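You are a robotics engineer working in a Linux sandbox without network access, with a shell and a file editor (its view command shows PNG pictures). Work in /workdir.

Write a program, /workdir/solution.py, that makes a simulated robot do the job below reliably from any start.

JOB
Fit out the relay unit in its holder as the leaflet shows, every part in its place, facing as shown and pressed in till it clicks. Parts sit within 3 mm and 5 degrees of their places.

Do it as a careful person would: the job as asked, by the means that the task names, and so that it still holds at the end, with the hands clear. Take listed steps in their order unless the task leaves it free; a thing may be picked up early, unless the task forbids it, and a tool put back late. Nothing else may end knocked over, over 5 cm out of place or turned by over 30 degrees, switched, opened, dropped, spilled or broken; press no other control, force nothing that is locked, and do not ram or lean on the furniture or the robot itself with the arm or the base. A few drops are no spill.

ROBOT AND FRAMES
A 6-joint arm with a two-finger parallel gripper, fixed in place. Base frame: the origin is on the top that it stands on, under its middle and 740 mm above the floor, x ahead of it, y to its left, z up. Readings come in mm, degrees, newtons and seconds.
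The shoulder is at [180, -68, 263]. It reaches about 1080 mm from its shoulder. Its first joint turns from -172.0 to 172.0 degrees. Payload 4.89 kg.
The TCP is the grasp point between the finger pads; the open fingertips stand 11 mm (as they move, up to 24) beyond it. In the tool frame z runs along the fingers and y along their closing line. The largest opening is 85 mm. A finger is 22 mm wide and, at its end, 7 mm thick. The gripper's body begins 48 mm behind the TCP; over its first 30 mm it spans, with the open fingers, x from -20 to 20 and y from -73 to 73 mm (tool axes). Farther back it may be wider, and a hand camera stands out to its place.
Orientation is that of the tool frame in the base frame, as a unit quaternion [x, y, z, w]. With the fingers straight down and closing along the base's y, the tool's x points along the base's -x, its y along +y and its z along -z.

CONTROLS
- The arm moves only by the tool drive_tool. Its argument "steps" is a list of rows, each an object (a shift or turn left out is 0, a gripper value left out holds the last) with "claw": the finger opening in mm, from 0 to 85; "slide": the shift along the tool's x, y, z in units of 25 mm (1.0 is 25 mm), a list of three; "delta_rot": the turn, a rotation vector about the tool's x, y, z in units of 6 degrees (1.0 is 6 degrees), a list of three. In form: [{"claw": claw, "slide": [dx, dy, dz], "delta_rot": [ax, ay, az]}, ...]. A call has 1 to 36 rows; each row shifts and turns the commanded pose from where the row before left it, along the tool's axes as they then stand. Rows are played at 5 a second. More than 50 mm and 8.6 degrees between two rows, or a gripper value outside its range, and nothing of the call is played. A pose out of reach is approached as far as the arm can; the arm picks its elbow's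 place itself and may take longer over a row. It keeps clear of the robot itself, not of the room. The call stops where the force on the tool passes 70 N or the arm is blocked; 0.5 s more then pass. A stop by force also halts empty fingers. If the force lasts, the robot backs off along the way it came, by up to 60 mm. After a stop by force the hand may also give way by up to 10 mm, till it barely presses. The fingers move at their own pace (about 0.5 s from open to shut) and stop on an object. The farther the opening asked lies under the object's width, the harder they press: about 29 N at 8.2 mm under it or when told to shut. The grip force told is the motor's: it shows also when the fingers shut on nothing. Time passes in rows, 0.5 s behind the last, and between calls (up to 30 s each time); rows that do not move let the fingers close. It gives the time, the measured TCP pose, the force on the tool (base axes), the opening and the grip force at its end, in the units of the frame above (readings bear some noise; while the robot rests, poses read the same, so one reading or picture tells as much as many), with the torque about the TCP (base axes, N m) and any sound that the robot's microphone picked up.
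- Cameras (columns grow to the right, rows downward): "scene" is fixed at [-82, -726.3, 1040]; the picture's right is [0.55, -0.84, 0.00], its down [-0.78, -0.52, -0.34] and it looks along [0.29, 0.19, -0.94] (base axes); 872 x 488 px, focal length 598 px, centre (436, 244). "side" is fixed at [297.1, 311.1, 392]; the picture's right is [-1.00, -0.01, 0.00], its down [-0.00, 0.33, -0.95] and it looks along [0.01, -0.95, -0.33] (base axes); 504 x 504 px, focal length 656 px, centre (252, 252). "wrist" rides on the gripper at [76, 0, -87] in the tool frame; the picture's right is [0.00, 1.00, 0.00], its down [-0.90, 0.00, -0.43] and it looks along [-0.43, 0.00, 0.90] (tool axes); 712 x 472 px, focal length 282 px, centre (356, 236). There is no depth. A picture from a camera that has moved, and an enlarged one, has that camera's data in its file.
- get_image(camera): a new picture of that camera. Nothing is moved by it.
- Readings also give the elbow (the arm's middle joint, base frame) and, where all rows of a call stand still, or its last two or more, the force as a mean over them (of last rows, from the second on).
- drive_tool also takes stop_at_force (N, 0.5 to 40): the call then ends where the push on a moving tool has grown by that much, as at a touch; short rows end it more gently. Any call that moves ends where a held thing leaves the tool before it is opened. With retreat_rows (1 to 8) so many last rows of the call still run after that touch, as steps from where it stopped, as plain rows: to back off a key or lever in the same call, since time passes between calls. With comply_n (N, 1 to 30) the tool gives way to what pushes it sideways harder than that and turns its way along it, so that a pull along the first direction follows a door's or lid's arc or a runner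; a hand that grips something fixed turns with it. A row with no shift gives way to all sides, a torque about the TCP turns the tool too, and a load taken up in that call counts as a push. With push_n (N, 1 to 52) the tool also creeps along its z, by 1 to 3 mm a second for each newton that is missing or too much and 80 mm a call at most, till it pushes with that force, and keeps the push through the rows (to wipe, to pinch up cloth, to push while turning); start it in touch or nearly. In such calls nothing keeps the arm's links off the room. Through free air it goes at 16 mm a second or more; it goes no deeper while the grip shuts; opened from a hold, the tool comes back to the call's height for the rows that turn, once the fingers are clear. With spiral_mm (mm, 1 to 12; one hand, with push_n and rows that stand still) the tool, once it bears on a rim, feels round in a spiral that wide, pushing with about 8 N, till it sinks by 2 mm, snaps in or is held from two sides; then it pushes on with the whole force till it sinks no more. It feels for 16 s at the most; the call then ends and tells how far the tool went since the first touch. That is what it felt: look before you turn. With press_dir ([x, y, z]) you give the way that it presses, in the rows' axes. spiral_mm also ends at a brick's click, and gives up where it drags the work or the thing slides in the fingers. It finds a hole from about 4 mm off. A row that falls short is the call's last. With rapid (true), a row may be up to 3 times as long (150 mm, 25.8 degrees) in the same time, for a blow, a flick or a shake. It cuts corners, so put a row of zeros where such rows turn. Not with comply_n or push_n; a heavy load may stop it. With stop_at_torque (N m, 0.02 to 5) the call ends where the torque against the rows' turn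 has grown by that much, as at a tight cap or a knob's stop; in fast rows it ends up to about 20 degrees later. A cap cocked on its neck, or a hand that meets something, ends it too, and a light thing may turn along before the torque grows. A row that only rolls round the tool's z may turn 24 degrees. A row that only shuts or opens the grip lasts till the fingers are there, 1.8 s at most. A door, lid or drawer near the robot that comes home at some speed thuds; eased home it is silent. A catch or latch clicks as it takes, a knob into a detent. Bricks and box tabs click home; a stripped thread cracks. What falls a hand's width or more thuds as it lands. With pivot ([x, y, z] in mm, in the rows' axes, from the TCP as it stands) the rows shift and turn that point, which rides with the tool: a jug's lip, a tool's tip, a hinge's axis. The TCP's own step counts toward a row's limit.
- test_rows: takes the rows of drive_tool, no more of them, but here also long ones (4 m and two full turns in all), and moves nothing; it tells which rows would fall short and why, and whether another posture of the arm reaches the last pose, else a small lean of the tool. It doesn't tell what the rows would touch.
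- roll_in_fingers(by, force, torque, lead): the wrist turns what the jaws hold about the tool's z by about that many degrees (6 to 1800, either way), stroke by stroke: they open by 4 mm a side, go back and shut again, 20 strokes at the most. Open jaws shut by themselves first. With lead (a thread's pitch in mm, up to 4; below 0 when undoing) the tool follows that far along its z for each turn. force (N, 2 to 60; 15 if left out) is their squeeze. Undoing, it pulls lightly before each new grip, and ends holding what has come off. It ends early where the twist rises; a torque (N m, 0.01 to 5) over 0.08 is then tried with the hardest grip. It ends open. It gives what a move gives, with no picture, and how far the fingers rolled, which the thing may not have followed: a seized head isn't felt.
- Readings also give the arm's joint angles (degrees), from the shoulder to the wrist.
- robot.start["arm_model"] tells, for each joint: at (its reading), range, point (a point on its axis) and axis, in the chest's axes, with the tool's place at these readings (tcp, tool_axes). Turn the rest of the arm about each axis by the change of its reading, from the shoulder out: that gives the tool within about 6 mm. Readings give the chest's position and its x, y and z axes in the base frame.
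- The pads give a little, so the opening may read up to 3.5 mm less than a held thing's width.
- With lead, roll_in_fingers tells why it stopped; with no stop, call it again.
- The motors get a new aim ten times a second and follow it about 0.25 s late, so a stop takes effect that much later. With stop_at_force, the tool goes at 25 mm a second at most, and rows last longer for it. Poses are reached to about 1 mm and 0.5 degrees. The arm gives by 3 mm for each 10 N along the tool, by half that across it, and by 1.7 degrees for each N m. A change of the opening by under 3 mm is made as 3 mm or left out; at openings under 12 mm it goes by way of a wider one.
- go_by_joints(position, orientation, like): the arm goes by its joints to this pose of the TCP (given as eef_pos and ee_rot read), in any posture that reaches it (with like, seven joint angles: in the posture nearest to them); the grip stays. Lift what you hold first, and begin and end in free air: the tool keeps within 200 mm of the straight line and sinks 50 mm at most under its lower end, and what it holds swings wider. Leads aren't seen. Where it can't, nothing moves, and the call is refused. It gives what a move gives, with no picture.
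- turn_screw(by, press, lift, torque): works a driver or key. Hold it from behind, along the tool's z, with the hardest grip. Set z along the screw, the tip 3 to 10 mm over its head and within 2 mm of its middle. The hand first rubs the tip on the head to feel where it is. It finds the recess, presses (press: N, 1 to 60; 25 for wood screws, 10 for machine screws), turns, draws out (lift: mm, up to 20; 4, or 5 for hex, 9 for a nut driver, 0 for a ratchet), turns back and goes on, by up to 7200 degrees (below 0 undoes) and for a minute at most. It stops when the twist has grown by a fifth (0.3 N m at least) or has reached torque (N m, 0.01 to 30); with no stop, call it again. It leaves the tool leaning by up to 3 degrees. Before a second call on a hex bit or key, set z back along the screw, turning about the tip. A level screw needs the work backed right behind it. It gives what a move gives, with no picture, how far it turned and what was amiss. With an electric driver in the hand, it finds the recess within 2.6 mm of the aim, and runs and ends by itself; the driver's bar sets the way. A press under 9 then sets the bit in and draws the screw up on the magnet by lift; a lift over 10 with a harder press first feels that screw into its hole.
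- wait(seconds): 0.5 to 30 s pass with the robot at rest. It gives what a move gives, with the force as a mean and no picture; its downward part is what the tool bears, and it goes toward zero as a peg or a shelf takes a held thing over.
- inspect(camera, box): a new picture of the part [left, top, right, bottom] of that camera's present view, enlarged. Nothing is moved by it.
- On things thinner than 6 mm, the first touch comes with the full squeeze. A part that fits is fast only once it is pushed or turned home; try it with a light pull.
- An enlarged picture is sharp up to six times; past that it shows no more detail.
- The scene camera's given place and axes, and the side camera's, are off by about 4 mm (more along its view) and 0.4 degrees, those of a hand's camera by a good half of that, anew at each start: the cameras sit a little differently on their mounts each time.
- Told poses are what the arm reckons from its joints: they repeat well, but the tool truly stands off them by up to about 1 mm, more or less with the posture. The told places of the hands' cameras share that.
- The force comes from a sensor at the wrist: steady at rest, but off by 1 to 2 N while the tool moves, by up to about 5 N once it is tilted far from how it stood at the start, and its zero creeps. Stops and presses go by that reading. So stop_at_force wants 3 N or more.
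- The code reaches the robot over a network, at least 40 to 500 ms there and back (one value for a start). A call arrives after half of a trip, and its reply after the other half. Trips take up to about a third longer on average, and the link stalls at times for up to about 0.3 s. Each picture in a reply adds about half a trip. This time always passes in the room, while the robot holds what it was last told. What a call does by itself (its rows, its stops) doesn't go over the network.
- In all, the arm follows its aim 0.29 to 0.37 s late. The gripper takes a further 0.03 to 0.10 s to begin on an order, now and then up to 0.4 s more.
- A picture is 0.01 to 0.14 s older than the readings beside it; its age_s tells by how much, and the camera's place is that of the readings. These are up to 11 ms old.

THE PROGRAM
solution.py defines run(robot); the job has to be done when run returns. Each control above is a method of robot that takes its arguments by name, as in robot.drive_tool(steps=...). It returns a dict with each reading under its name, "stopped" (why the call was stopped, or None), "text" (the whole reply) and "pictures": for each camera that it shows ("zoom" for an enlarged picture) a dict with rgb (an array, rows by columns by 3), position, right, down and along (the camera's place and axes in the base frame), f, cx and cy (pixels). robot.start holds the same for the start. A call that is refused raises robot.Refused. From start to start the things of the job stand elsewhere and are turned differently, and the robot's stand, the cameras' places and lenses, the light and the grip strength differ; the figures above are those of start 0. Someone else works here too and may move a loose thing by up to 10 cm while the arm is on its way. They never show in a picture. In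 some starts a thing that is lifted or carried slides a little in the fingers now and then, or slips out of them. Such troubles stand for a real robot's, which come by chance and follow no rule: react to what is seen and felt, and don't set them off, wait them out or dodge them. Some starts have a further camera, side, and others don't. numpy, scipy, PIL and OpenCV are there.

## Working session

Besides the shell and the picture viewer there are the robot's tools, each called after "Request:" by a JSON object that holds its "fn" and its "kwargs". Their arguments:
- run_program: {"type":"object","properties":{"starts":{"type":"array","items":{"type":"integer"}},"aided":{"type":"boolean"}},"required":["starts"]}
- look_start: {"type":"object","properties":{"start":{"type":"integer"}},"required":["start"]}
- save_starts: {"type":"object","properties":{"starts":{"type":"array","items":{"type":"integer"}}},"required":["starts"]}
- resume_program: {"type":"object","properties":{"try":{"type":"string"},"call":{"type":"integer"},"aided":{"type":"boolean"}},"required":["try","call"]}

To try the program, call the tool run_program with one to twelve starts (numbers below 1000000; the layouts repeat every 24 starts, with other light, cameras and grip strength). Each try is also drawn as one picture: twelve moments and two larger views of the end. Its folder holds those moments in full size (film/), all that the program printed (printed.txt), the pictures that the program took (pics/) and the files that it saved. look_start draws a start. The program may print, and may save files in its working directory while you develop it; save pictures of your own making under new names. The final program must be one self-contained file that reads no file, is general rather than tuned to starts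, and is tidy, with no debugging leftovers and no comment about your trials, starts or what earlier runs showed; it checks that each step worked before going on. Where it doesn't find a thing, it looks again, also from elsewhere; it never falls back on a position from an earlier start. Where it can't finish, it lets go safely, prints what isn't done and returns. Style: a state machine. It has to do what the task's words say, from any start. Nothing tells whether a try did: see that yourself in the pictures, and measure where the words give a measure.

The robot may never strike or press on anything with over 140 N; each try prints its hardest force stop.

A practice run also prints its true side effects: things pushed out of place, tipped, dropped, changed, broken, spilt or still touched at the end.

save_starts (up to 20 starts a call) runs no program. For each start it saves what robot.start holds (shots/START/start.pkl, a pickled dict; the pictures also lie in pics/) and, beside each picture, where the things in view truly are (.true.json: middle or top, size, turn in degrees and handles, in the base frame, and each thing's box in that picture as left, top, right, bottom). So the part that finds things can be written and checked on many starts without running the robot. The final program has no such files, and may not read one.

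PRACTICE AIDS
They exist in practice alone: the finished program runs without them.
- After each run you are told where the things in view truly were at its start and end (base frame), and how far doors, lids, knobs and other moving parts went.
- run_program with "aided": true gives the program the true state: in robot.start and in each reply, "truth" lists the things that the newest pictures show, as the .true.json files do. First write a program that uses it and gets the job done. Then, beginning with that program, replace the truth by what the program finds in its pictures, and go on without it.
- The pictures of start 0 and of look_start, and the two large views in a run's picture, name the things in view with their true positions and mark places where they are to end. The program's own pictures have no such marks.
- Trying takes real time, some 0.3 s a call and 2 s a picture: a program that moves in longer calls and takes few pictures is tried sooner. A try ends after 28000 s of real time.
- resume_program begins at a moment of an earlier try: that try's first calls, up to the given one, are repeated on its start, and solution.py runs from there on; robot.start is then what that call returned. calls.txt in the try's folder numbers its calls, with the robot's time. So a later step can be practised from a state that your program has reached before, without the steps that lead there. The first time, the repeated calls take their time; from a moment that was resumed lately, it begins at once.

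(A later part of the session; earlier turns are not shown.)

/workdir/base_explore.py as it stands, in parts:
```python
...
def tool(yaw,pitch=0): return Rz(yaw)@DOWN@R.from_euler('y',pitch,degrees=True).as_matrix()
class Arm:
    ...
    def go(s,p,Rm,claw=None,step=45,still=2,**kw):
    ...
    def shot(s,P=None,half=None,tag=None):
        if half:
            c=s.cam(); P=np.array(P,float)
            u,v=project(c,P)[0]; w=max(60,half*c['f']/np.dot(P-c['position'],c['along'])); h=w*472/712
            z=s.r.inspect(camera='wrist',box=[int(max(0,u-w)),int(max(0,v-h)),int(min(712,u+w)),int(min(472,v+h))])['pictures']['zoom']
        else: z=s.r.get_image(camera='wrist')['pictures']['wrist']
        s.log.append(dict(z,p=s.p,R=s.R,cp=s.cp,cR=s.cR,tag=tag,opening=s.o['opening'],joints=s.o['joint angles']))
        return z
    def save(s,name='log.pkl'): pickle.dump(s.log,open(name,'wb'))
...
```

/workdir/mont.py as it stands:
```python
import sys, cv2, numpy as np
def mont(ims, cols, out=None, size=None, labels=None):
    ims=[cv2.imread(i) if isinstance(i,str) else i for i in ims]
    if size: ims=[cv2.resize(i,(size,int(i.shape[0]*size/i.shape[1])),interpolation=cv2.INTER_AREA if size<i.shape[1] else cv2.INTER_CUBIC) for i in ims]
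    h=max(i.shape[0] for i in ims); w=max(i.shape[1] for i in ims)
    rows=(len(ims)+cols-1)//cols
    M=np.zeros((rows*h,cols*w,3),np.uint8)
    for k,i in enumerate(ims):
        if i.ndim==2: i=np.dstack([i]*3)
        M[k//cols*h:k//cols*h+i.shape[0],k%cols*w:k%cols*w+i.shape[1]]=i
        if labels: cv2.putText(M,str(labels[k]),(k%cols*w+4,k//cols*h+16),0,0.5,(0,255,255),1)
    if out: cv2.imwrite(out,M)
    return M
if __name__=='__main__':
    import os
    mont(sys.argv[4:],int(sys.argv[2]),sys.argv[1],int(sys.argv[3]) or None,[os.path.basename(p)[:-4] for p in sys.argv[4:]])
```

Request:
{"fn": "run_program", "kwargs": {"starts": [1], "aided": true}}

```text
start 1: the program ran to its end; ended at 81 s after 67 calls; force stops 0; side effects: none; picture: runs/005_start1/film.png
truly, at the start (base frame, mm): power relay middle [177.0, -361.0, 18.0], turned -66.0 degrees; power relay middle [149.0, -276.0, 18.0], turned -82.0 degrees; power relay middle [243.0, -340.0, 18.0], turned -58.0 degrees; power relay middle [216.0, -254.0, 18.0], turned -77.0 degrees; blade fuse middle [218.0, -845.0, 17.0], turned -90.0 degrees; blade fuse middle [218.0, -895.0, 17.0], turned -90.0 degrees; terminal block middle [276.0, -825.0, 16.0], turned -82.0 degrees; terminal block middle [276.0, -915.0, 16.0], turned -96.0 degrees; supply block middle [331.0, -825.0, 16.0], turned -98.0 degrees; processor module middle [331.0, -910.0, 13.0], turned -85.0 degrees; heat sink middle [383.0, -825.0, 17.0], turned -78.0 degrees; buzzer middle [383.0, -910.0, 14.0], turned -90.0 degrees; relay guard middle [303.0, -274.0, 21.0], turned -70.0 degrees; relay unit middle [273.0, -600.0, 18.0], turned -90.0 degrees; relay kit tray middle [234.0, -296.0, 6.0], turned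 -72.0 degrees
truly, at the end (base frame, mm): power relay middle [177.0, -361.0, 18.0], turned -66.0 degrees; power relay middle [149.0, -276.0, 18.0], turned -82.0 degrees; power relay middle [243.0, -340.0, 18.0], turned -58.0 degrees; power relay middle [216.0, -254.0, 18.0], turned -77.0 degrees; blade fuse middle [218.0, -845.0, 17.0], turned -90.0 degrees; blade fuse middle [218.0, -895.0, 17.0], turned -90.0 degrees; terminal block middle [276.0, -825.0, 16.0], turned -82.0 degrees; terminal block middle [276.0, -915.0, 16.0], turned -96.0 degrees; supply block middle [331.0, -825.0, 16.0], turned -98.0 degrees; processor module middle [331.0, -910.0, 13.0], turned -85.0 degrees; heat sink middle [383.0, -825.0, 17.0], turned -78.0 degrees; buzzer middle [383.0, -910.0, 14.0], turned -90.0 degrees; relay guard middle [303.0, -274.0, 21.0], turned -70.0 degrees; relay kit tray middle [234.0, -296.0, 6.0], turned -72.0 degrees; relay unit middle [273.0, -600.0, 18.0], turned -90.0 degrees; leaflet middle [533.0, -491.0, 133.0], turned -100.0 degrees
 t 34.0 real 1.9
go [ 333.8 -530.    74.2] err [ 0.32  0.2  -0.15] [0.05 0.15 0.22] F [-0.7, 0.2, 0.3] op 85.2 0.0 None t 35.8 real 1.4
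go [ 273.8 -600.    74.2] err [-0.18  0.1   0.05] [0.05 0.15 0.22] F [0.1, 0.5, -0.2] op 85.2 0.2 None t 37.7 real 1.4
go [ 333.8 -600.    74.2] err [0.32 0.3  0.45] [0.05 0.15 0.22] F [-0.6, 0.3, 0.0] op 85.2 0.1 None t 39.4 real 1.3
go [ 273.8 -670.    74.2] err [-0.28  0.8  -0.15] [0.16 0.04 0.2 ] F [0.0, 0.4, 0.3] op 85.2 0.1 None t 41.3 real 1.7
go [ 333.8 -670.    74.2] err [-0.38  0.7   0.25] [0.16 0.15 0.2 ] F [-0.3, 0.4, 0.1] op 85.2 0.0 None t 43.1 real 1.2
go [ 243.  -521.5   81.7] err [0.   0.25 0.  ] [ 0.06 -0.1  -0.15] F [0.1, 0.4, 0.8] op 85.2 0.0 None t 46.9 real 2.1
go [ 303.  -521.5   81.7] err [ 0.    0.35 -0.1 ] [ 0.15 -0.01 -0.08] F [-0.1, 0.2, 0.4] op 85.2 0.1 None t 48.6 real 1.0
go [ 243.  -591.5   81.7] err [0.   0.05 0.1 ] [ 0.07 -0.11 -0.23] F [-0.5, 0.5, -0.1] op 85.2 0.1 None t 50.5 real 1.1
go [ 303.  -591.5   81.7] err [-0.1   0.55 -0.2 ] [ 0.07 -0.09 -0.07] F [-1.0, 0.0, 1.2] op 85.2 0.1 None t 52.2 real 1.2
go [ 243.  -661.5   81.7] err [-0.7   0.75 -0.1 ] [ 0.07 -0.11 -0.23] F [0.5, 0.7, 0.2] op 85.2 0.0 None t 54.1 real 1.4
go [ 303.  -661.5   81.7] err [ 0.3   0.25 -0.4 ] [ 0.07 -0.09 -0.07] F [-0.1, 1.2, 0.1] op 85.2 0.0 None t 55.9 real 1.3
go [ 234.5 -530.    81.7] err [-0.25  0.1  -0.2 ] [-0.23 -0.06 -0.02] F [0.5, 0.4, -0.4] op 85.2 0.0 None t 59.8 real 2.9
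go [ 294.5 -530.    81.7] err [-0.15  0.2  -0.3 ] [-0.25 -0.06  0.2 ] F [0.5, 0.5, 0.7] op 85.2 0.1 None t 61.5 real 1.1
go [ 234.5 -600.    81.7] err [-0.65  1.   -0.6 ] [-0.24 -0.06  0.09] F [1.0, 0.8, -0.1] op 85.2 0.0 None t 63.4 real 1.4
go [ 294.5 -600.    81.7] err [-0.85  1.   -0.5 ] [-0.24 -0.06  0.09] F [-0.1, 0.8, 0.9] op 85.2 0.1 None t 65.2 real 1.3
go [ 234.5 -670.    81.7] err [-1.15  0.6   0.2 ] [-0.24 -0.06  0.09] F [-0.2, 1.2, 0.4] op 85.2 0.1 None t 67.1 real 1.4
go [ 294.5 -670.    81.7] err [-0.75  0.5   0.3 ] [-0.24 -0.06  0.09] F [0.0, 1.3, 0.5] op 85.2 0.1 None t 68.8 real 1.3
go [ 250 -600  200] err [-0.4  0.7  0.1] [-0.23 -0.23  0.11] F [0.5, 0.8, 0.4] op 85.2 0.1 None t 70.9 real 1.7
go [ 250 -350  200] err [-0.3  0.4  0.1] [0. 0. 0.] F [0.5, 0.6, 0.5] op 85.2 0.0 None t 73.3 real 2.6
go [ 250 -350  200] err [-0.2  0.4 -0.1] [0.09 0.07 0.05] F [0.1, 0.0, -0.3] op 85.2 0.0 None t 76.4 real 2.4
go [ 250 -350  200] err [-0.2  1.2 -0.4] [-0.04 -0.11 -0.13] F [0.1, 1.0, 1.2] op 85.2 0.1 None t 80.5 real 3.0
```

```bash
cd /workdir; head -14 runs/005_start1/printed.txt | cut -c1-200; ls runs/005_start1; cat > lg.py <<'EOF'
import pickle, numpy as np, cv2
from scipy.spatial.transform import Rotation as R
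from mont import mont
np.set_printoptions(precision=2,suppress=True,linewidth=200)
def load(r): return pickle.load(open(f'runs/{r}/log.pkl','rb'))
def bgr(z): return np.ascontiguousarray(z['rgb'][:,:,::-1])
EOF
python3 -c "
from lg import *
L=load('005_start1')
for z in L[:12]:
    print(z['R'].T@(z['position']-z['p']), z['joints'], z['f'])
mont([bgr(z) for z in L[:11]]+[bgr(z) for z in L[-3:]],4,'v/a.png',500)
mont([bgr(z) for z in L[11:17]],3,'v/b.png',660)
"

```

```text
go [ 250 -600  200] err [-0.1  0.3 -0.4] [0. 0. 0.] F [0.2, 0.6, 1.0] op 85.2 0.0 None t 2.6 real 2.2
go [ 271.5 -600.   139.3] err [-0.25  0.1  -0.67] [0. 0. 0.] F [-0.2, 0.3, 0.1] op 85.2 0.2 None t 4.1 real 1.2
go [ 323.  -600.   128.3] err [-0.05 -0.3   0.19] [-0.14  0.04 -0.09] F [-0.8, 0.0, -0.9] op 85.2 0.1 None t 6.3 real 1.4
go [ 271.9 -598.9  139.3] err [0.19 0.01 0.33] [-0.06  0.15  0.08] F [0.2, 0.7, 0.3] op 85.2 0.1 None t 9.0 real 1.7
go [ 273.  -595.   148.6] err [-0.4  -0.15  0.57] [-0.08  0.24 -0.16] F [0.6, 0.9, 1.0] op 85.2 0.1 None t 11.5 real 1.6
go [ 273.  -650.8  138.3] err [0.2  0.22 0.12] [ 0.06 -0.08 -0.02] F [0.1, 1.1, 0.0] op 85.2 0.1 None t 13.6 real 1.7
go [ 276.6 -596.4  148.6] err [-0.07  0.43  0.27] [ 0.03 -0.36  0.03] F [-0.2, 0.2, -0.3] op 85.2 0.1 None t 16.3 real 1.9
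go [ 222.2 -600.   138.3] err [-0.28 -0.1   0.92] [ 0.25  0.09 -0.06] F [0.7, 1.1, -0.1] op 85.2 0.1 None t 19.1 real 1.8
go [ 288.6 -600.   176.7] err [-0.15  0.    0.57] [-0.    0.11 -0.11] F [1.1, -0.2, -0.1] op 85.2 0.0 None t 21.2 real 1.6
go [ 273.  -561.8  142.9] err [0.1  0.13 0.25] [ 0.21  0.   -0.  ] F [-0.1, 0.5, 0.1] op 85.2 0.1 None t 24.9 real 2.7
go [ 240.6 -600.   134.8] err [-0.34  0.2   0.6 ] [ 0.13  0.07 -0.1 ] F [0.9, 1.2, 0.4] op 85.2 0.1 None t 28.6 real 2.6
go [ 272.  -601.2  139.3] err [-0.21  0.48 -0.07] [ 0.31  0.15 -0.2 ] F [0.0, 0.1, 0.5] op 85.2 0.0 None t 31.3 real 2.0
go [ 273.8 -530.    74.2] err [0.42 0.1  0.55] [0.14 0.15 0.09] F [-0.3, 0.5, -0.1] op 85.2 0.0 None t 34.0 real 1.9
go [ 333.8 -530.    74.2] err [ 0.32  0.2  -0.15] [0.05 0.15 0.22] F [-0.7, 0.2, 0.3] op 85.2 0.0 None t 35.8 real 1.4
calls.txt
film
film.png
log.pkl
pics
printed.txt
solution.py
[ 74.7  -0.2 -86.9] [-82.8, 30.8, 0.0, 98.3, 129.1, 90.0, -82.8] 597.3
[ 74.48   0.19 -87.43] [-69.5, 39.8, 0.0, 85.5, 115.9, 113.9, -67.3] 600.0
[ 74.69   0.65 -86.72] [-82.6, 30.7, 0.0, 98.5, 129.2, 90.2, -37.7] 601.6
[ 75.68   1.02 -86.71] [-82.5, 29.5, 0.0, 98.6, 128.1, 90.3, 7.7] 627.9
[ 75.45   0.94 -86.85] [-84.1, 48.5, 0.0, 63.2, 86.3, 87.4, 5.3] 627.9
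[ 76.29   1.18 -87.03] [-82.4, 29.7, 0.0, 98.2, 127.8, 89.6, 52.7] 628.3
[ 76.4   -0.21 -86.27] [-97.3, 28.9, 0.0, 104.8, 130.1, 64.8, 82.0] 629.9
[ 76.73   0.05 -86.85] [-81.2, 28.4, 0.0, 95.4, 123.8, 90.1, 98.9] 708.5
[ 75.58   1.3  -86.67] [-81.2, 24.4, 0.0, 115.2, 154.2, 92.2, 8.5] 628.3
[ 74.7   -0.22 -86.26] [-91.5, 29.2, 0.0, 103.2, 131.8, 75.1, -91.5] 601.6
[ 75.1   -0.73 -87.  ] [-82.7, 31.0, 0.0, 97.8, 128.5, 90.2, -132.4] 598.0
[ 74.87   0.01 -87.51] [-71.5, 36.1, 0.0, 103.4, 130.9, 114.2, -69.8] 1305.9
```

View /workdir/v/a.png

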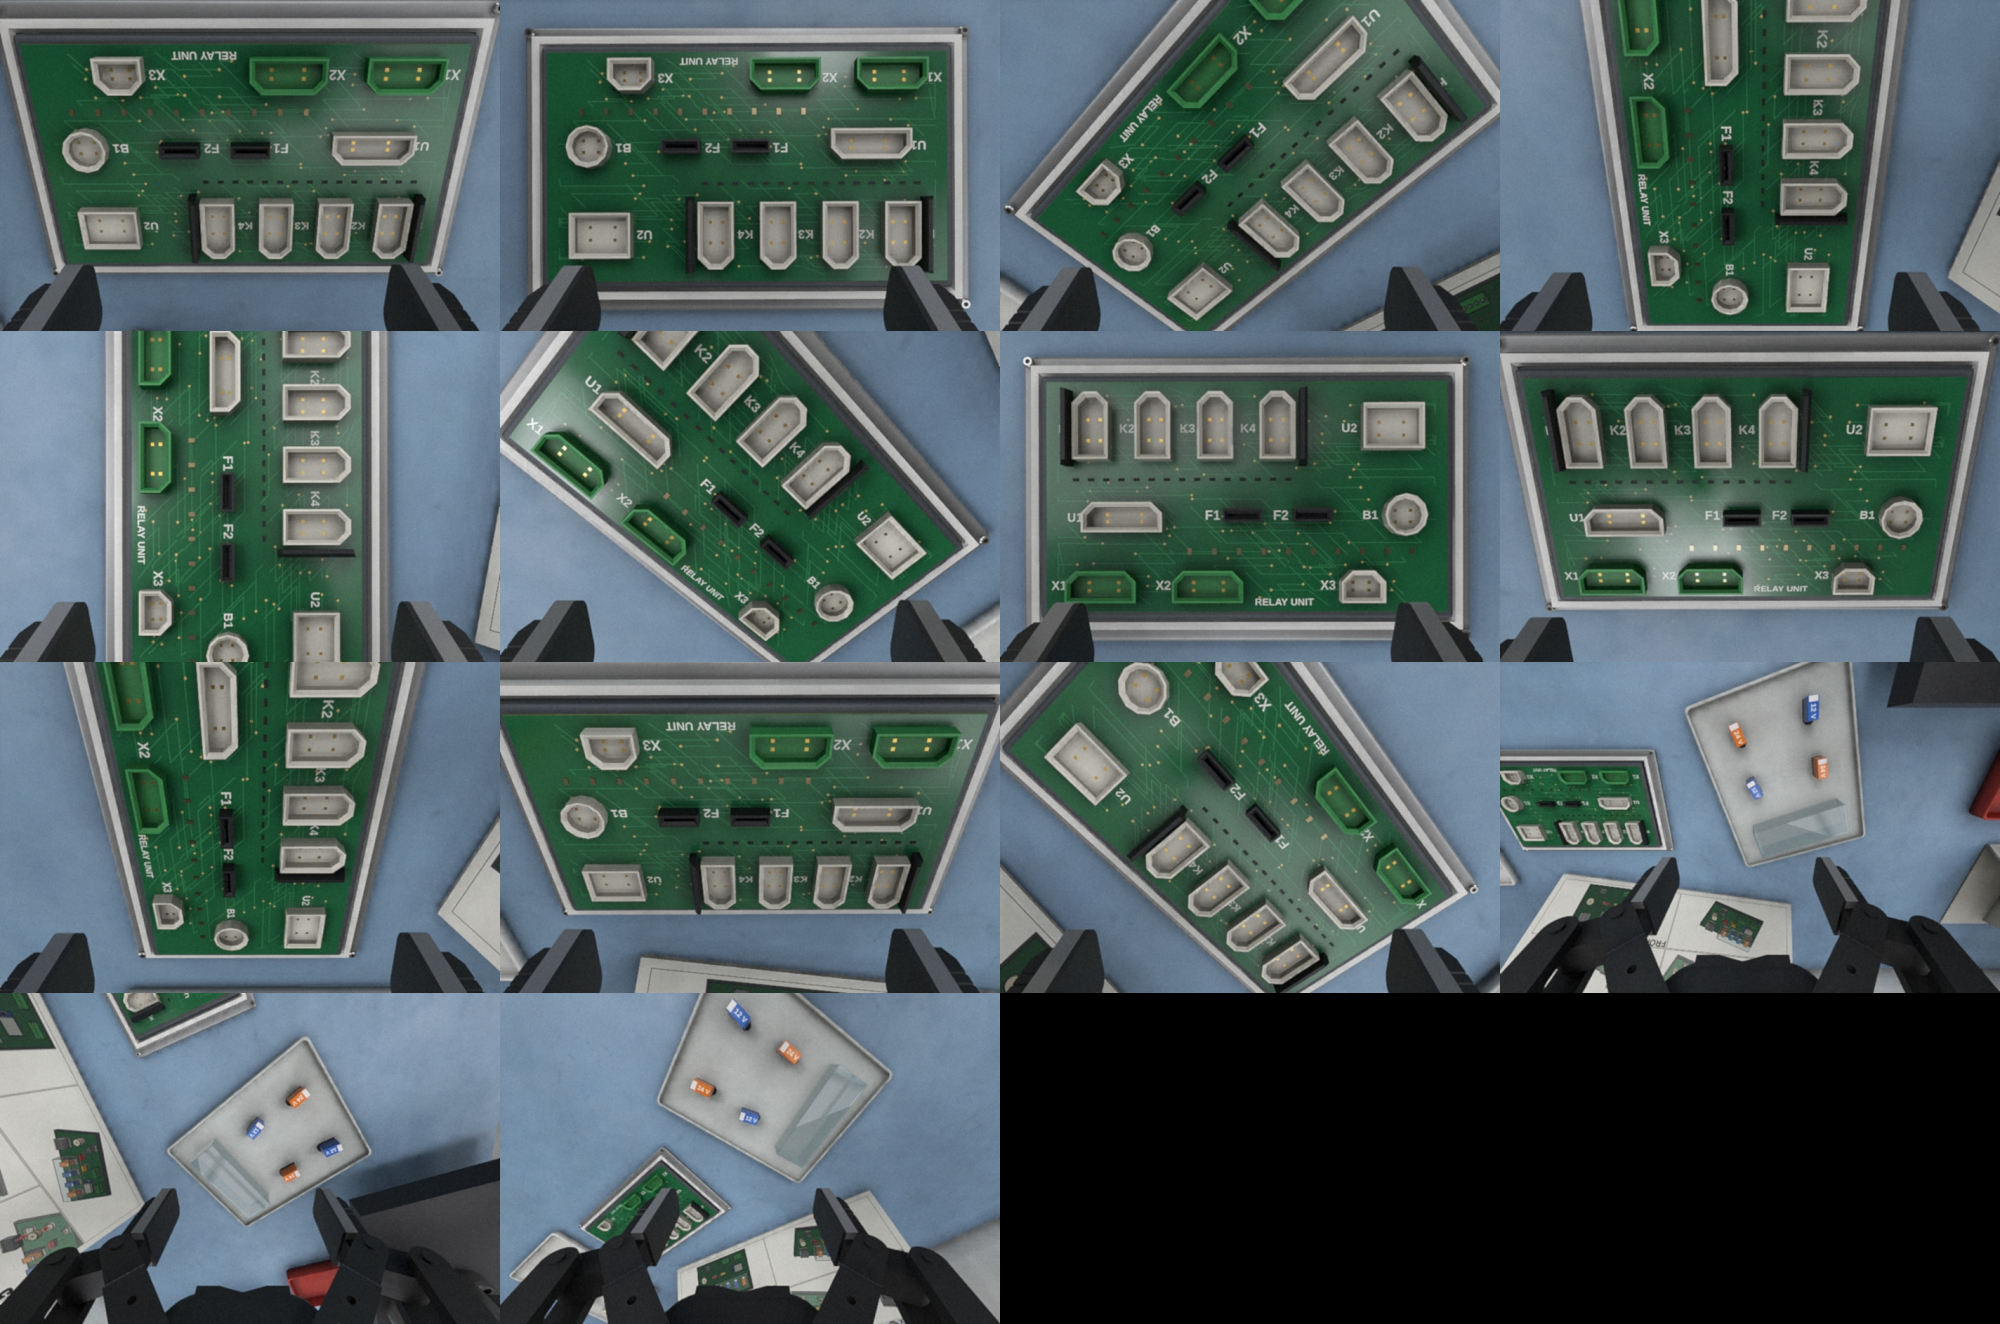

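View /workdir/v/b.png

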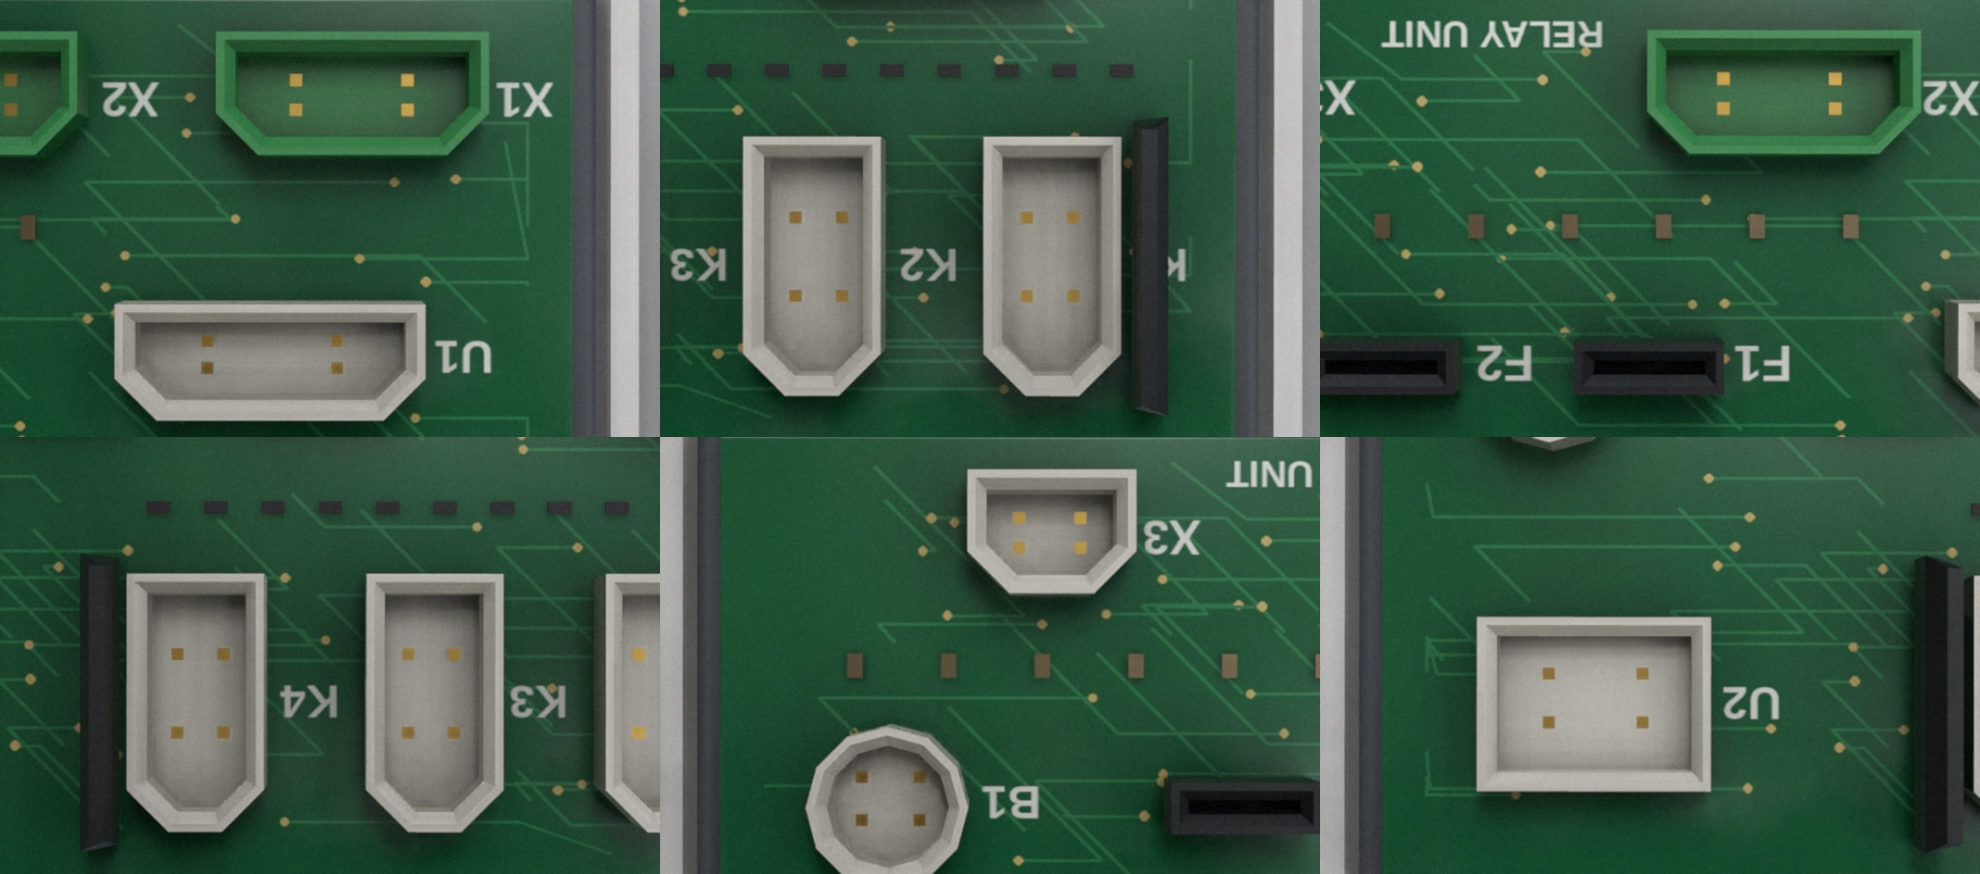

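```bash
cd /workdir; cat > ba.py <<'EOF'
from lg import *
from scipy.optimize import least_squares
from scipy.sparse import lil_matrix
L=[z for z in load('005_start1') if z['tag']!='ped']
def Rc(z):
    M=np.c_[z['right'],z['down'],z['along']]; U,_,V=np.linalg.svd(M); return U@V
def back(z,uv,h,Rm=None,pos=None):
    Rm=Rc(z) if Rm is None else Rm; pos=z['position'] if pos is None else pos
    d=np.c_[(uv[:,0]-z['cx'])/z['f'],(uv[:,1]-z['cy'])/z['f'],np.ones(len(uv))]@Rm.T
    return pos+d*((h-pos[2])/d[:,2])[:,None]
# gold dots
obs=[]
for i,z in enumerate(L):
    im=cv2.GaussianBlur(z['rgb'].astype(np.float32),(0,0),1.0)
    g=im[...,0]-im[...,2]
    g=g-cv2.medianBlur(np.clip(g+128,0,255).astype(np.uint8),31).astype(np.float32)+128
    m=(g>18).astype(np.uint8)
    n,lab,st,ce=cv2.connectedComponentsWithStats(m)
    pts=[]
    for k in range(1,n):
        x,y,w,h,a=st[k]
        if a<6 or a>260 or x<3 or y<3 or x+w>709 or y+h>469: continue
        ys,xs=np.nonzero(lab==k); wt=np.clip(g[ys,xs]-0.45*g[ys,xs].max(),0,None)
        pts.append([(xs*wt).sum()/wt.sum()+.5,(ys*wt).sum()/wt.sum()+.5])
    obs.append(np.array(pts))
pickle.dump(obs,open('dots.pkl','wb'))
import matplotlib; matplotlib.use('Agg'); import matplotlib.pyplot as plt
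best=None
for h in (12,14,16,18,20):
    P=np.vstack([back(z,o,h) for z,o in zip(L,obs)])
    from scipy.spatial import cKDTree
    print(h,cKDTree(P).count_neighbors(cKDTree(P),0.7))
plt.figure(figsize=(16,10))
for z,o in zip(L,obs):
    P=back(z,o,16); plt.plot(-P[:,1]-600,P[:,0]-273,'.',ms=3)
plt.axis('equal'); plt.savefig('v/a.png')
EOF
python3 ba.py
```

```text
Traceback (most recent call last):
  File "/workdir/ba.py", line 27, in <module>
    import matplotlib; matplotlib.use('Agg'); import matplotlib.pyplot as plt
    ^^^^^^^^^^^^^^^^^
ModuleNotFoundError: No module named 'matplotlib'
```

```bash
cd /workdir; sed -i '/^import matplotlib/,$d' ba.py; cat >> ba.py <<'EOF'
from scipy.spatial import cKDTree
N=None
def corrected(z,m):
    Rm=Rc(z); return Rm@R.from_rotvec(m[3:6],degrees=True).as_matrix(), z['position']+Rm@m[:3]
if __name__=='__main__':
    from scipy.optimize import minimize
    def score(x,s):
        P=np.vstack([back(z,o,x[6],*corrected(z,x)) for z,o in zip(L,obs)])
        t=cKDTree(P); pr=t.query_pairs(3*s,output_type='ndarray')
        return -np.exp(-((P[pr[:,0]]-P[pr[:,1]])**2).sum(1)/2/s**2).sum()
    for h in (10,12,14,16,18,20): print(h,score(np.r_[np.zeros(6),h],1.5))
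    x=np.r_[np.zeros(6),16.]
    for s in (2,1,0.5):
        r=minimize(score,x,args=(s,),method='Powell',options=dict(xtol=1e-2,ftol=1e-4)); x=r.x; print(s,x,r.fun)
    np.save('m0.npy',x)
    im=np.full((1100,1900,3),255,np.uint8)
    for z,o in zip(L,obs):
        P=back(z,o,x[6],*corrected(z,x)); col=tuple(int(c) for c in np.random.randint(0,200,3))
        for p in P: cv2.circle(im,(int(950+8*(-p[1]-600)),int(550-8*(p[0]-273))),1,col,-1)
    cv2.imwrite('v/a.png',im)
EOF
python3 ba.py
```

```text
10 -1223.6598452376847
12 -1490.9693432631564
14 -1953.396051562428
16 -2650.124808381125
18 -3369.596796856227
20 -3488.697910518975
2 [ 2.6  -0.14 -2.89 -0.1  -0.05  0.03 19.84] -9883.85880886382
1 [ 2.31  0.11 -3.01 -0.04  0.03 -0.01 19.77] -8316.176346670223
0.5 [ 2.3   0.11 -3.02 -0.04  0.04 -0.   19.61] -6713.819224780439
```

View /workdir/v/a.png

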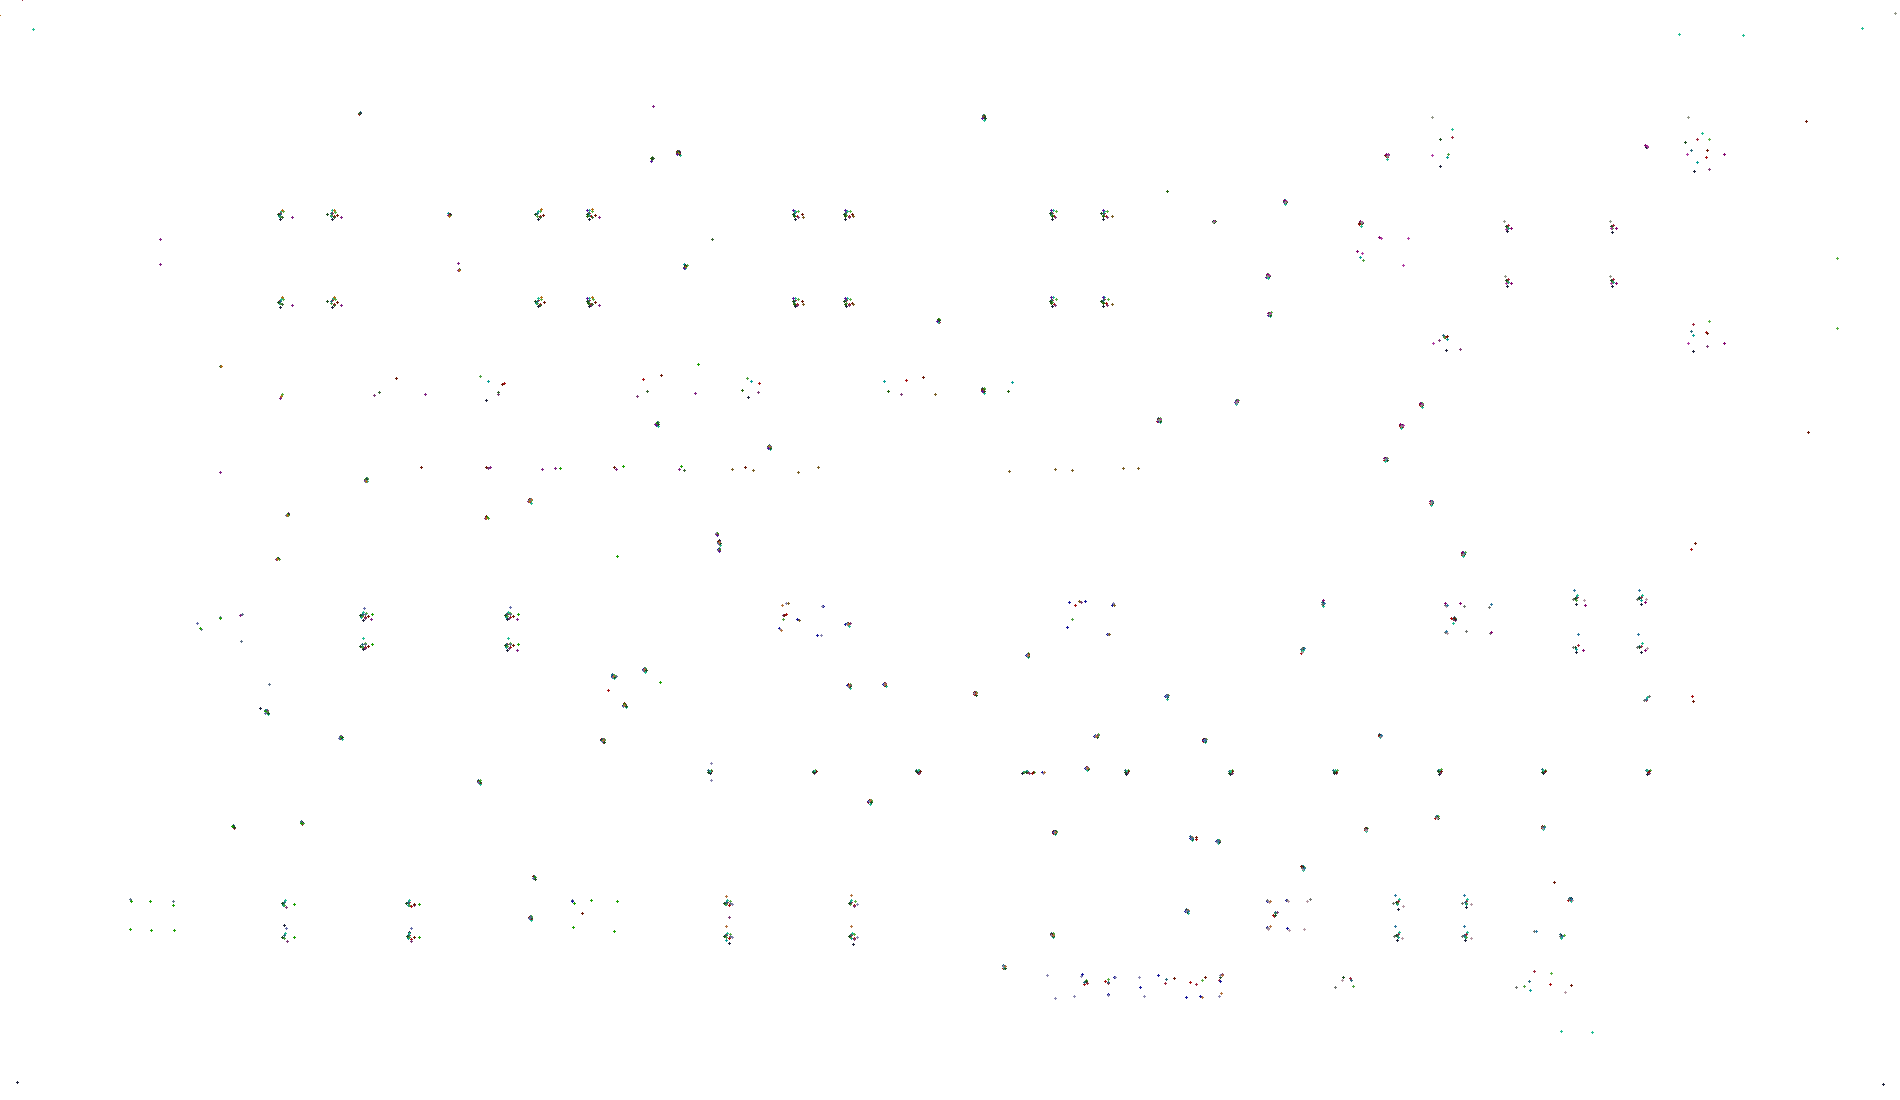

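```bash
cd /workdir; cat > ba2.py <<'EOF'
from ba import *
from scipy.cluster.hierarchy import fclusterdata
x=np.load('m0.npy')
P=[];V=[];UV=[]
for i,(z,o) in enumerate(zip(L,obs)):
    P.append(back(z,o,x[6],*corrected(z,x))); V+= [i]*len(o); UV.append(o)
P=np.vstack(P);V=np.array(V);UV=np.vstack(UV)
lab=fclusterdata(P[:,:2],0.7,'distance',method='single')
ids=[l for l in set(lab) if (lab==l).sum()>=8 and np.ptp(P[lab==l],axis=0).max()<2.6]
keep=np.isin(lab,ids); idx=np.array([ids.index(l) for l in lab[keep]]);V=V[keep];UV=UV[keep]
X0=np.array([P[lab==l].mean(0) for l in ids]); n=len(ids); nv=len(L)
def res(q,pv):
    m=q[:6]; X=q[7:7+3*n].reshape(-1,3); D=q[7+3*n:].reshape(-1,6) if pv else np.zeros((nv,6))
    out=np.zeros_like(UV)
    for i,z in enumerate(L):
        Rm,pos=corrected(z,m); Rm=R.from_rotvec(D[i,3:],degrees=True).as_matrix()@Rm; pos=pos+D[i,:3]
        d=(X[idx[V==i]]-pos)@Rm
        out[V==i]=d[:,:2]/d[:,2:]*z['f']*(1+q[6]*1e-3)+[z['cx'],z['cy']]-UV[V==i]
    return np.r_[out.ravel()/0.3,(D/[.3,.3,.3,.05,.05,.05]).ravel()] if pv else out.ravel()/0.3
q=np.r_[x[:6],0,X0.ravel()]
r=least_squares(res,q,args=(False,),loss='soft_l1',max_nfev=30); q=r.x
print(q[:7],np.median(abs(r.fun))*.3)
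r=least_squares(res,np.r_[q,np.zeros(6*nv)],args=(True,),loss='soft_l1',max_nfev=20); q=r.x
print(q[:7],np.median(abs(r.fun))*.3)
D=q[7+3*n:].reshape(-1,6)
for i in range(nv): print(i,D[i])
X=q[7:7+3*n].reshape(-1,3)
print(np.sort(X[:,2]))
for i,z in enumerate(L):
    Rm,pos=corrected(z,q[:6]); z['Rm']=R.from_rotvec(D[i,3:],degrees=True).as_matrix()@Rm; z['pos']=pos+D[i,:3]; z['f']*=1+q[6]*1e-3
pickle.dump((L,X,q[:7]),open('ba.pkl','wb'))
EOF
time python3 ba2.py
```

```text
[ 2.19  0.   -2.33 -0.06  0.06 -0.02 -3.17] 0.21074591034789594
[ 2.33  0.1  -2.72 -0.04  0.02  0.02 -1.09] 0.05586632466243202
0 [ 0.13 -0.02  0.06  0.02  0.01  0.  ]
1 [-0.02 -0.07 -0.06  0.01  0.02 -0.01]
2 [-0.17  0.15 -0.04  0.   -0.01  0.01]
3 [ 0.07  0.01  0.09 -0.01 -0.02  0.  ]
4 [-0.    0.08  0.06  0.   -0.   -0.02]
5 [-0.03  0.04  0.01  0.01 -0.    0.01]
6 [-0.12 -0.11  0.1   0.    0.01  0.  ]
7 [ 0.01 -0.01 -0.01  0.01 -0.    0.  ]
8 [-0.09  0.08  0.06 -0.01  0.    0.01]
9 [ 0.01  0.1   0.15 -0.   -0.02  0.01]
10 [ 0.06  0.07 -0.01  0.01 -0.01 -0.01]
11 [-0.04  0.   -0.22 -0.    0.    0.01]
12 [ 0.07 -0.08 -0.12 -0.   -0.01  0.01]
13 [-0.01 -0.14  0.01 -0.01 -0.    0.  ]
14 [-0.03 -0.04  0.03 -0.01  0.   -0.  ]
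15 [ 0.02 -0.09  0.12 -0.01 -0.    0.  ]
16 [-0.05  0.11 -0.04  0.    0.    0.  ]
17 [-0.02 -0.01 -0.1   0.   -0.01 -0.  ]
18 [ 0.06 -0.03  0.03 -0.   -0.01  0.02]
19 [ 0.07 -0.08 -0.04  0.01  0.02  0.01]
20 [ 0.07  0.04 -0.12 -0.01  0.02  0.  ]
21 [ 0.16 -0.01 -0.14  0.01 -0.01 -0.04]
22 [-0.15  0.02  0.07 -0.01 -0.    0.  ]
23 [-0.02 -0.04  0.04  0.01 -0.   -0.03]
24 [ 0.03 -0.04  0.01 -0.   -0.01  0.01]
25 [ 0.    0.06 -0.12 -0.01  0.01  0.02]
26 [ 0.04 -0.06  0.11  0.01  0.   -0.05]
27 [ 0.    0.1  -0.02 -0.01  0.02  0.02]
28 [-0.07 -0.02  0.04  0.    0.01 -0.01]
[19.42 19.43 19.44 19.44 19.44 19.45 19.45 19.45 19.45 19.45 19.46 19.46 19.46 19.47 19.48 19.48 19.48 19.48 19.48 19.48 19.48 19.49 19.49 19.49 19.49 19.49 19.49 19.49 19.49 19.49 19.49 19.49 19.49
 19.49 19.5  19.5  19.5  19.5  19.5  19.5  19.5  19.5  19.5  19.51 19.51 19.51 19.51 19.51 19.51 19.51 19.52 19.52 19.52 19.52 19.52 19.52 19.52 19.52 19.53 19.53 19.54 19.54 19.56 19.56 20.05 20.09
 20.1  20.1  20.11 20.12 20.13 20.17 20.18 20.3  20.69 20.7  20.71 20.72 20.72 20.73 20.73 20.73 20.73 20.73 20.73 20.74 20.74 20.74 20.74 20.74 20.75 20.75 20.75 20.75 20.76 20.76 20.76 20.76 20.76
 20.76 20.77 20.78 20.78 20.78 20.79 20.79 20.79 20.81 20.82 20.84 20.87]
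real	0m40.755s
user	0m48.602s
sys	0m0.348s
```

```bash
cd /workdir; cat base_explore.py > solution.py; cat >> solution.py <<'EOF'
def run(robot):
    a=Arm(robot)
    def look(P,yaw,pitch,d,half,tag,off=0):
        Rm=tool(yaw,pitch)
        al=np.radians(25.5+off); ray=np.array([-np.sin(al),0,np.cos(al)])
        p=np.array(P)-Rm@(np.array([75.5,0,-86.8])+d*ray)
        a.go(p,Rm); a.shot(P,half,tag)
    a.go([250,-600,200],tool(0))
    things=[('relayO',177,-361,-66),('relayB',243,-340,-58),('guard',303,-274,-70),('fuse',218,-845,-90),('fuseY',218,-895,-90),('term',276,-825,-82),('supply',331,-825,-98),('proc',331,-910,-85),('sink',383,-825,-78),('buzzer',383,-910,-90)]
    views=((0,25.5),(0,-18),(-45,-10),(-90,-18),(-135,-10),(-180,-15))
    for yaw,pitch in views:
        for n,x,y,t in things:
            if n=='guard': look([x,y,20],yaw+t+90,pitch,200,85,(n,x,y,t))
            else: look([x,y,18],yaw+t+90,pitch,170 if n[:5]!='relay' else 180,30,(n,x,y,t))
            if n in('guard','buzzer'): a.go([a.cp[0],a.cp[1],170],a.cR)
        things=things[::-1]
        a.go([a.cp[0],a.cp[1],170],a.cR)
    a.go([250,-600,200],tool(0))
    a.save()
EOF
```

```text
(no output)
```

```bash
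cd /workdir; python3 -c "
from lg import *
import json
ims=[]
for s in (21,23,13,8):
    d=pickle.load(open(f'shots/{s}/start.pkl','rb'))['pictures']
    ims.append(bgr(d['scene']))
for s in (7,14,11,12,4,1):
    d=pickle.load(open(f'shots/{s}/start.pkl','rb'))['pictures']
    ims.append(bgr(d['side']))
mont(ims[4:],3,'v/a.png')
"

```

```text
(no output)
```

View /workdir/v/a.png

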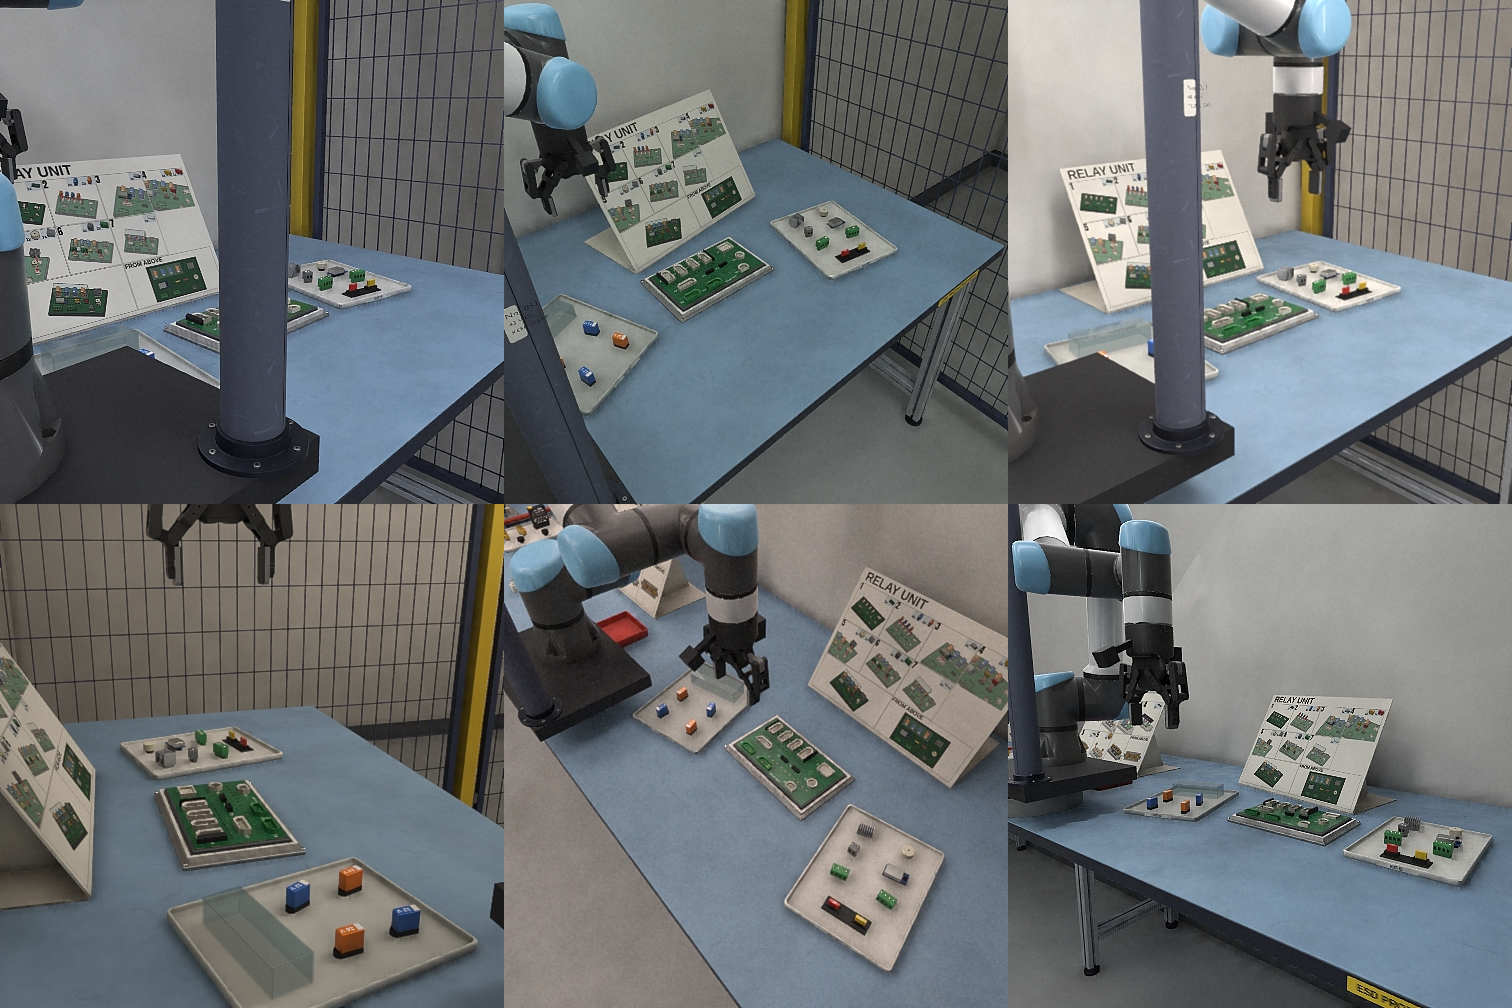

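```bash
cd /workdir; cat > t2.py <<'EOF'
from lg import *
def ray(s,cam,u,v):
    c=pickle.load(open(f'shots/{s}/start.pkl','rb'))['pictures'][cam]
    d=c['along']+c['right']*(u-c['cx'])/c['f']+c['down']*(v-c['cy'])/c['f']; return c['position'],d/np.linalg.norm(d)
def tri(obs):
    A=np.zeros((3,3));b=np.zeros(3); rs=[ray(*o) for o in obs]
    for p,d in rs: M=np.eye(3)-np.outer(d,d);A+=M;b+=M@p
    X=np.linalg.solve(A,b); print(X,[round(float(np.linalg.norm(np.cross(X-p,d))),1) for p,d in rs])
tri([(8,'scene',222,274),(13,'scene',245,250),(21,'scene',244,300),(23,'scene',199,278),(0,'scene',272,180),(7,'side',131,345),(11,'side',46,354),(7,'scene',1447-872,165)])
tri([(7,'side',319,434),(11,'side',226,427),(13,'scene',1055-872,401),(0,'scene',171,301),(22,'scene',230,1161-976)])
tri([(12,'scene',264,117),(12,'side',490-0,884-504)])
EOF
python3 t2.py
```

```text
[ 154.28 -217.32   97.1 ] [7.9, 7.5, 12.8, 5.5, 12.7, 7.0, 58.0, 14.0]
[-109.93 -229.27   95.86] [3.5, 7.4, 7.0, 1.8, 3.5]
[156.7  128.18  96.1 ] [1.0, 1.0]
```

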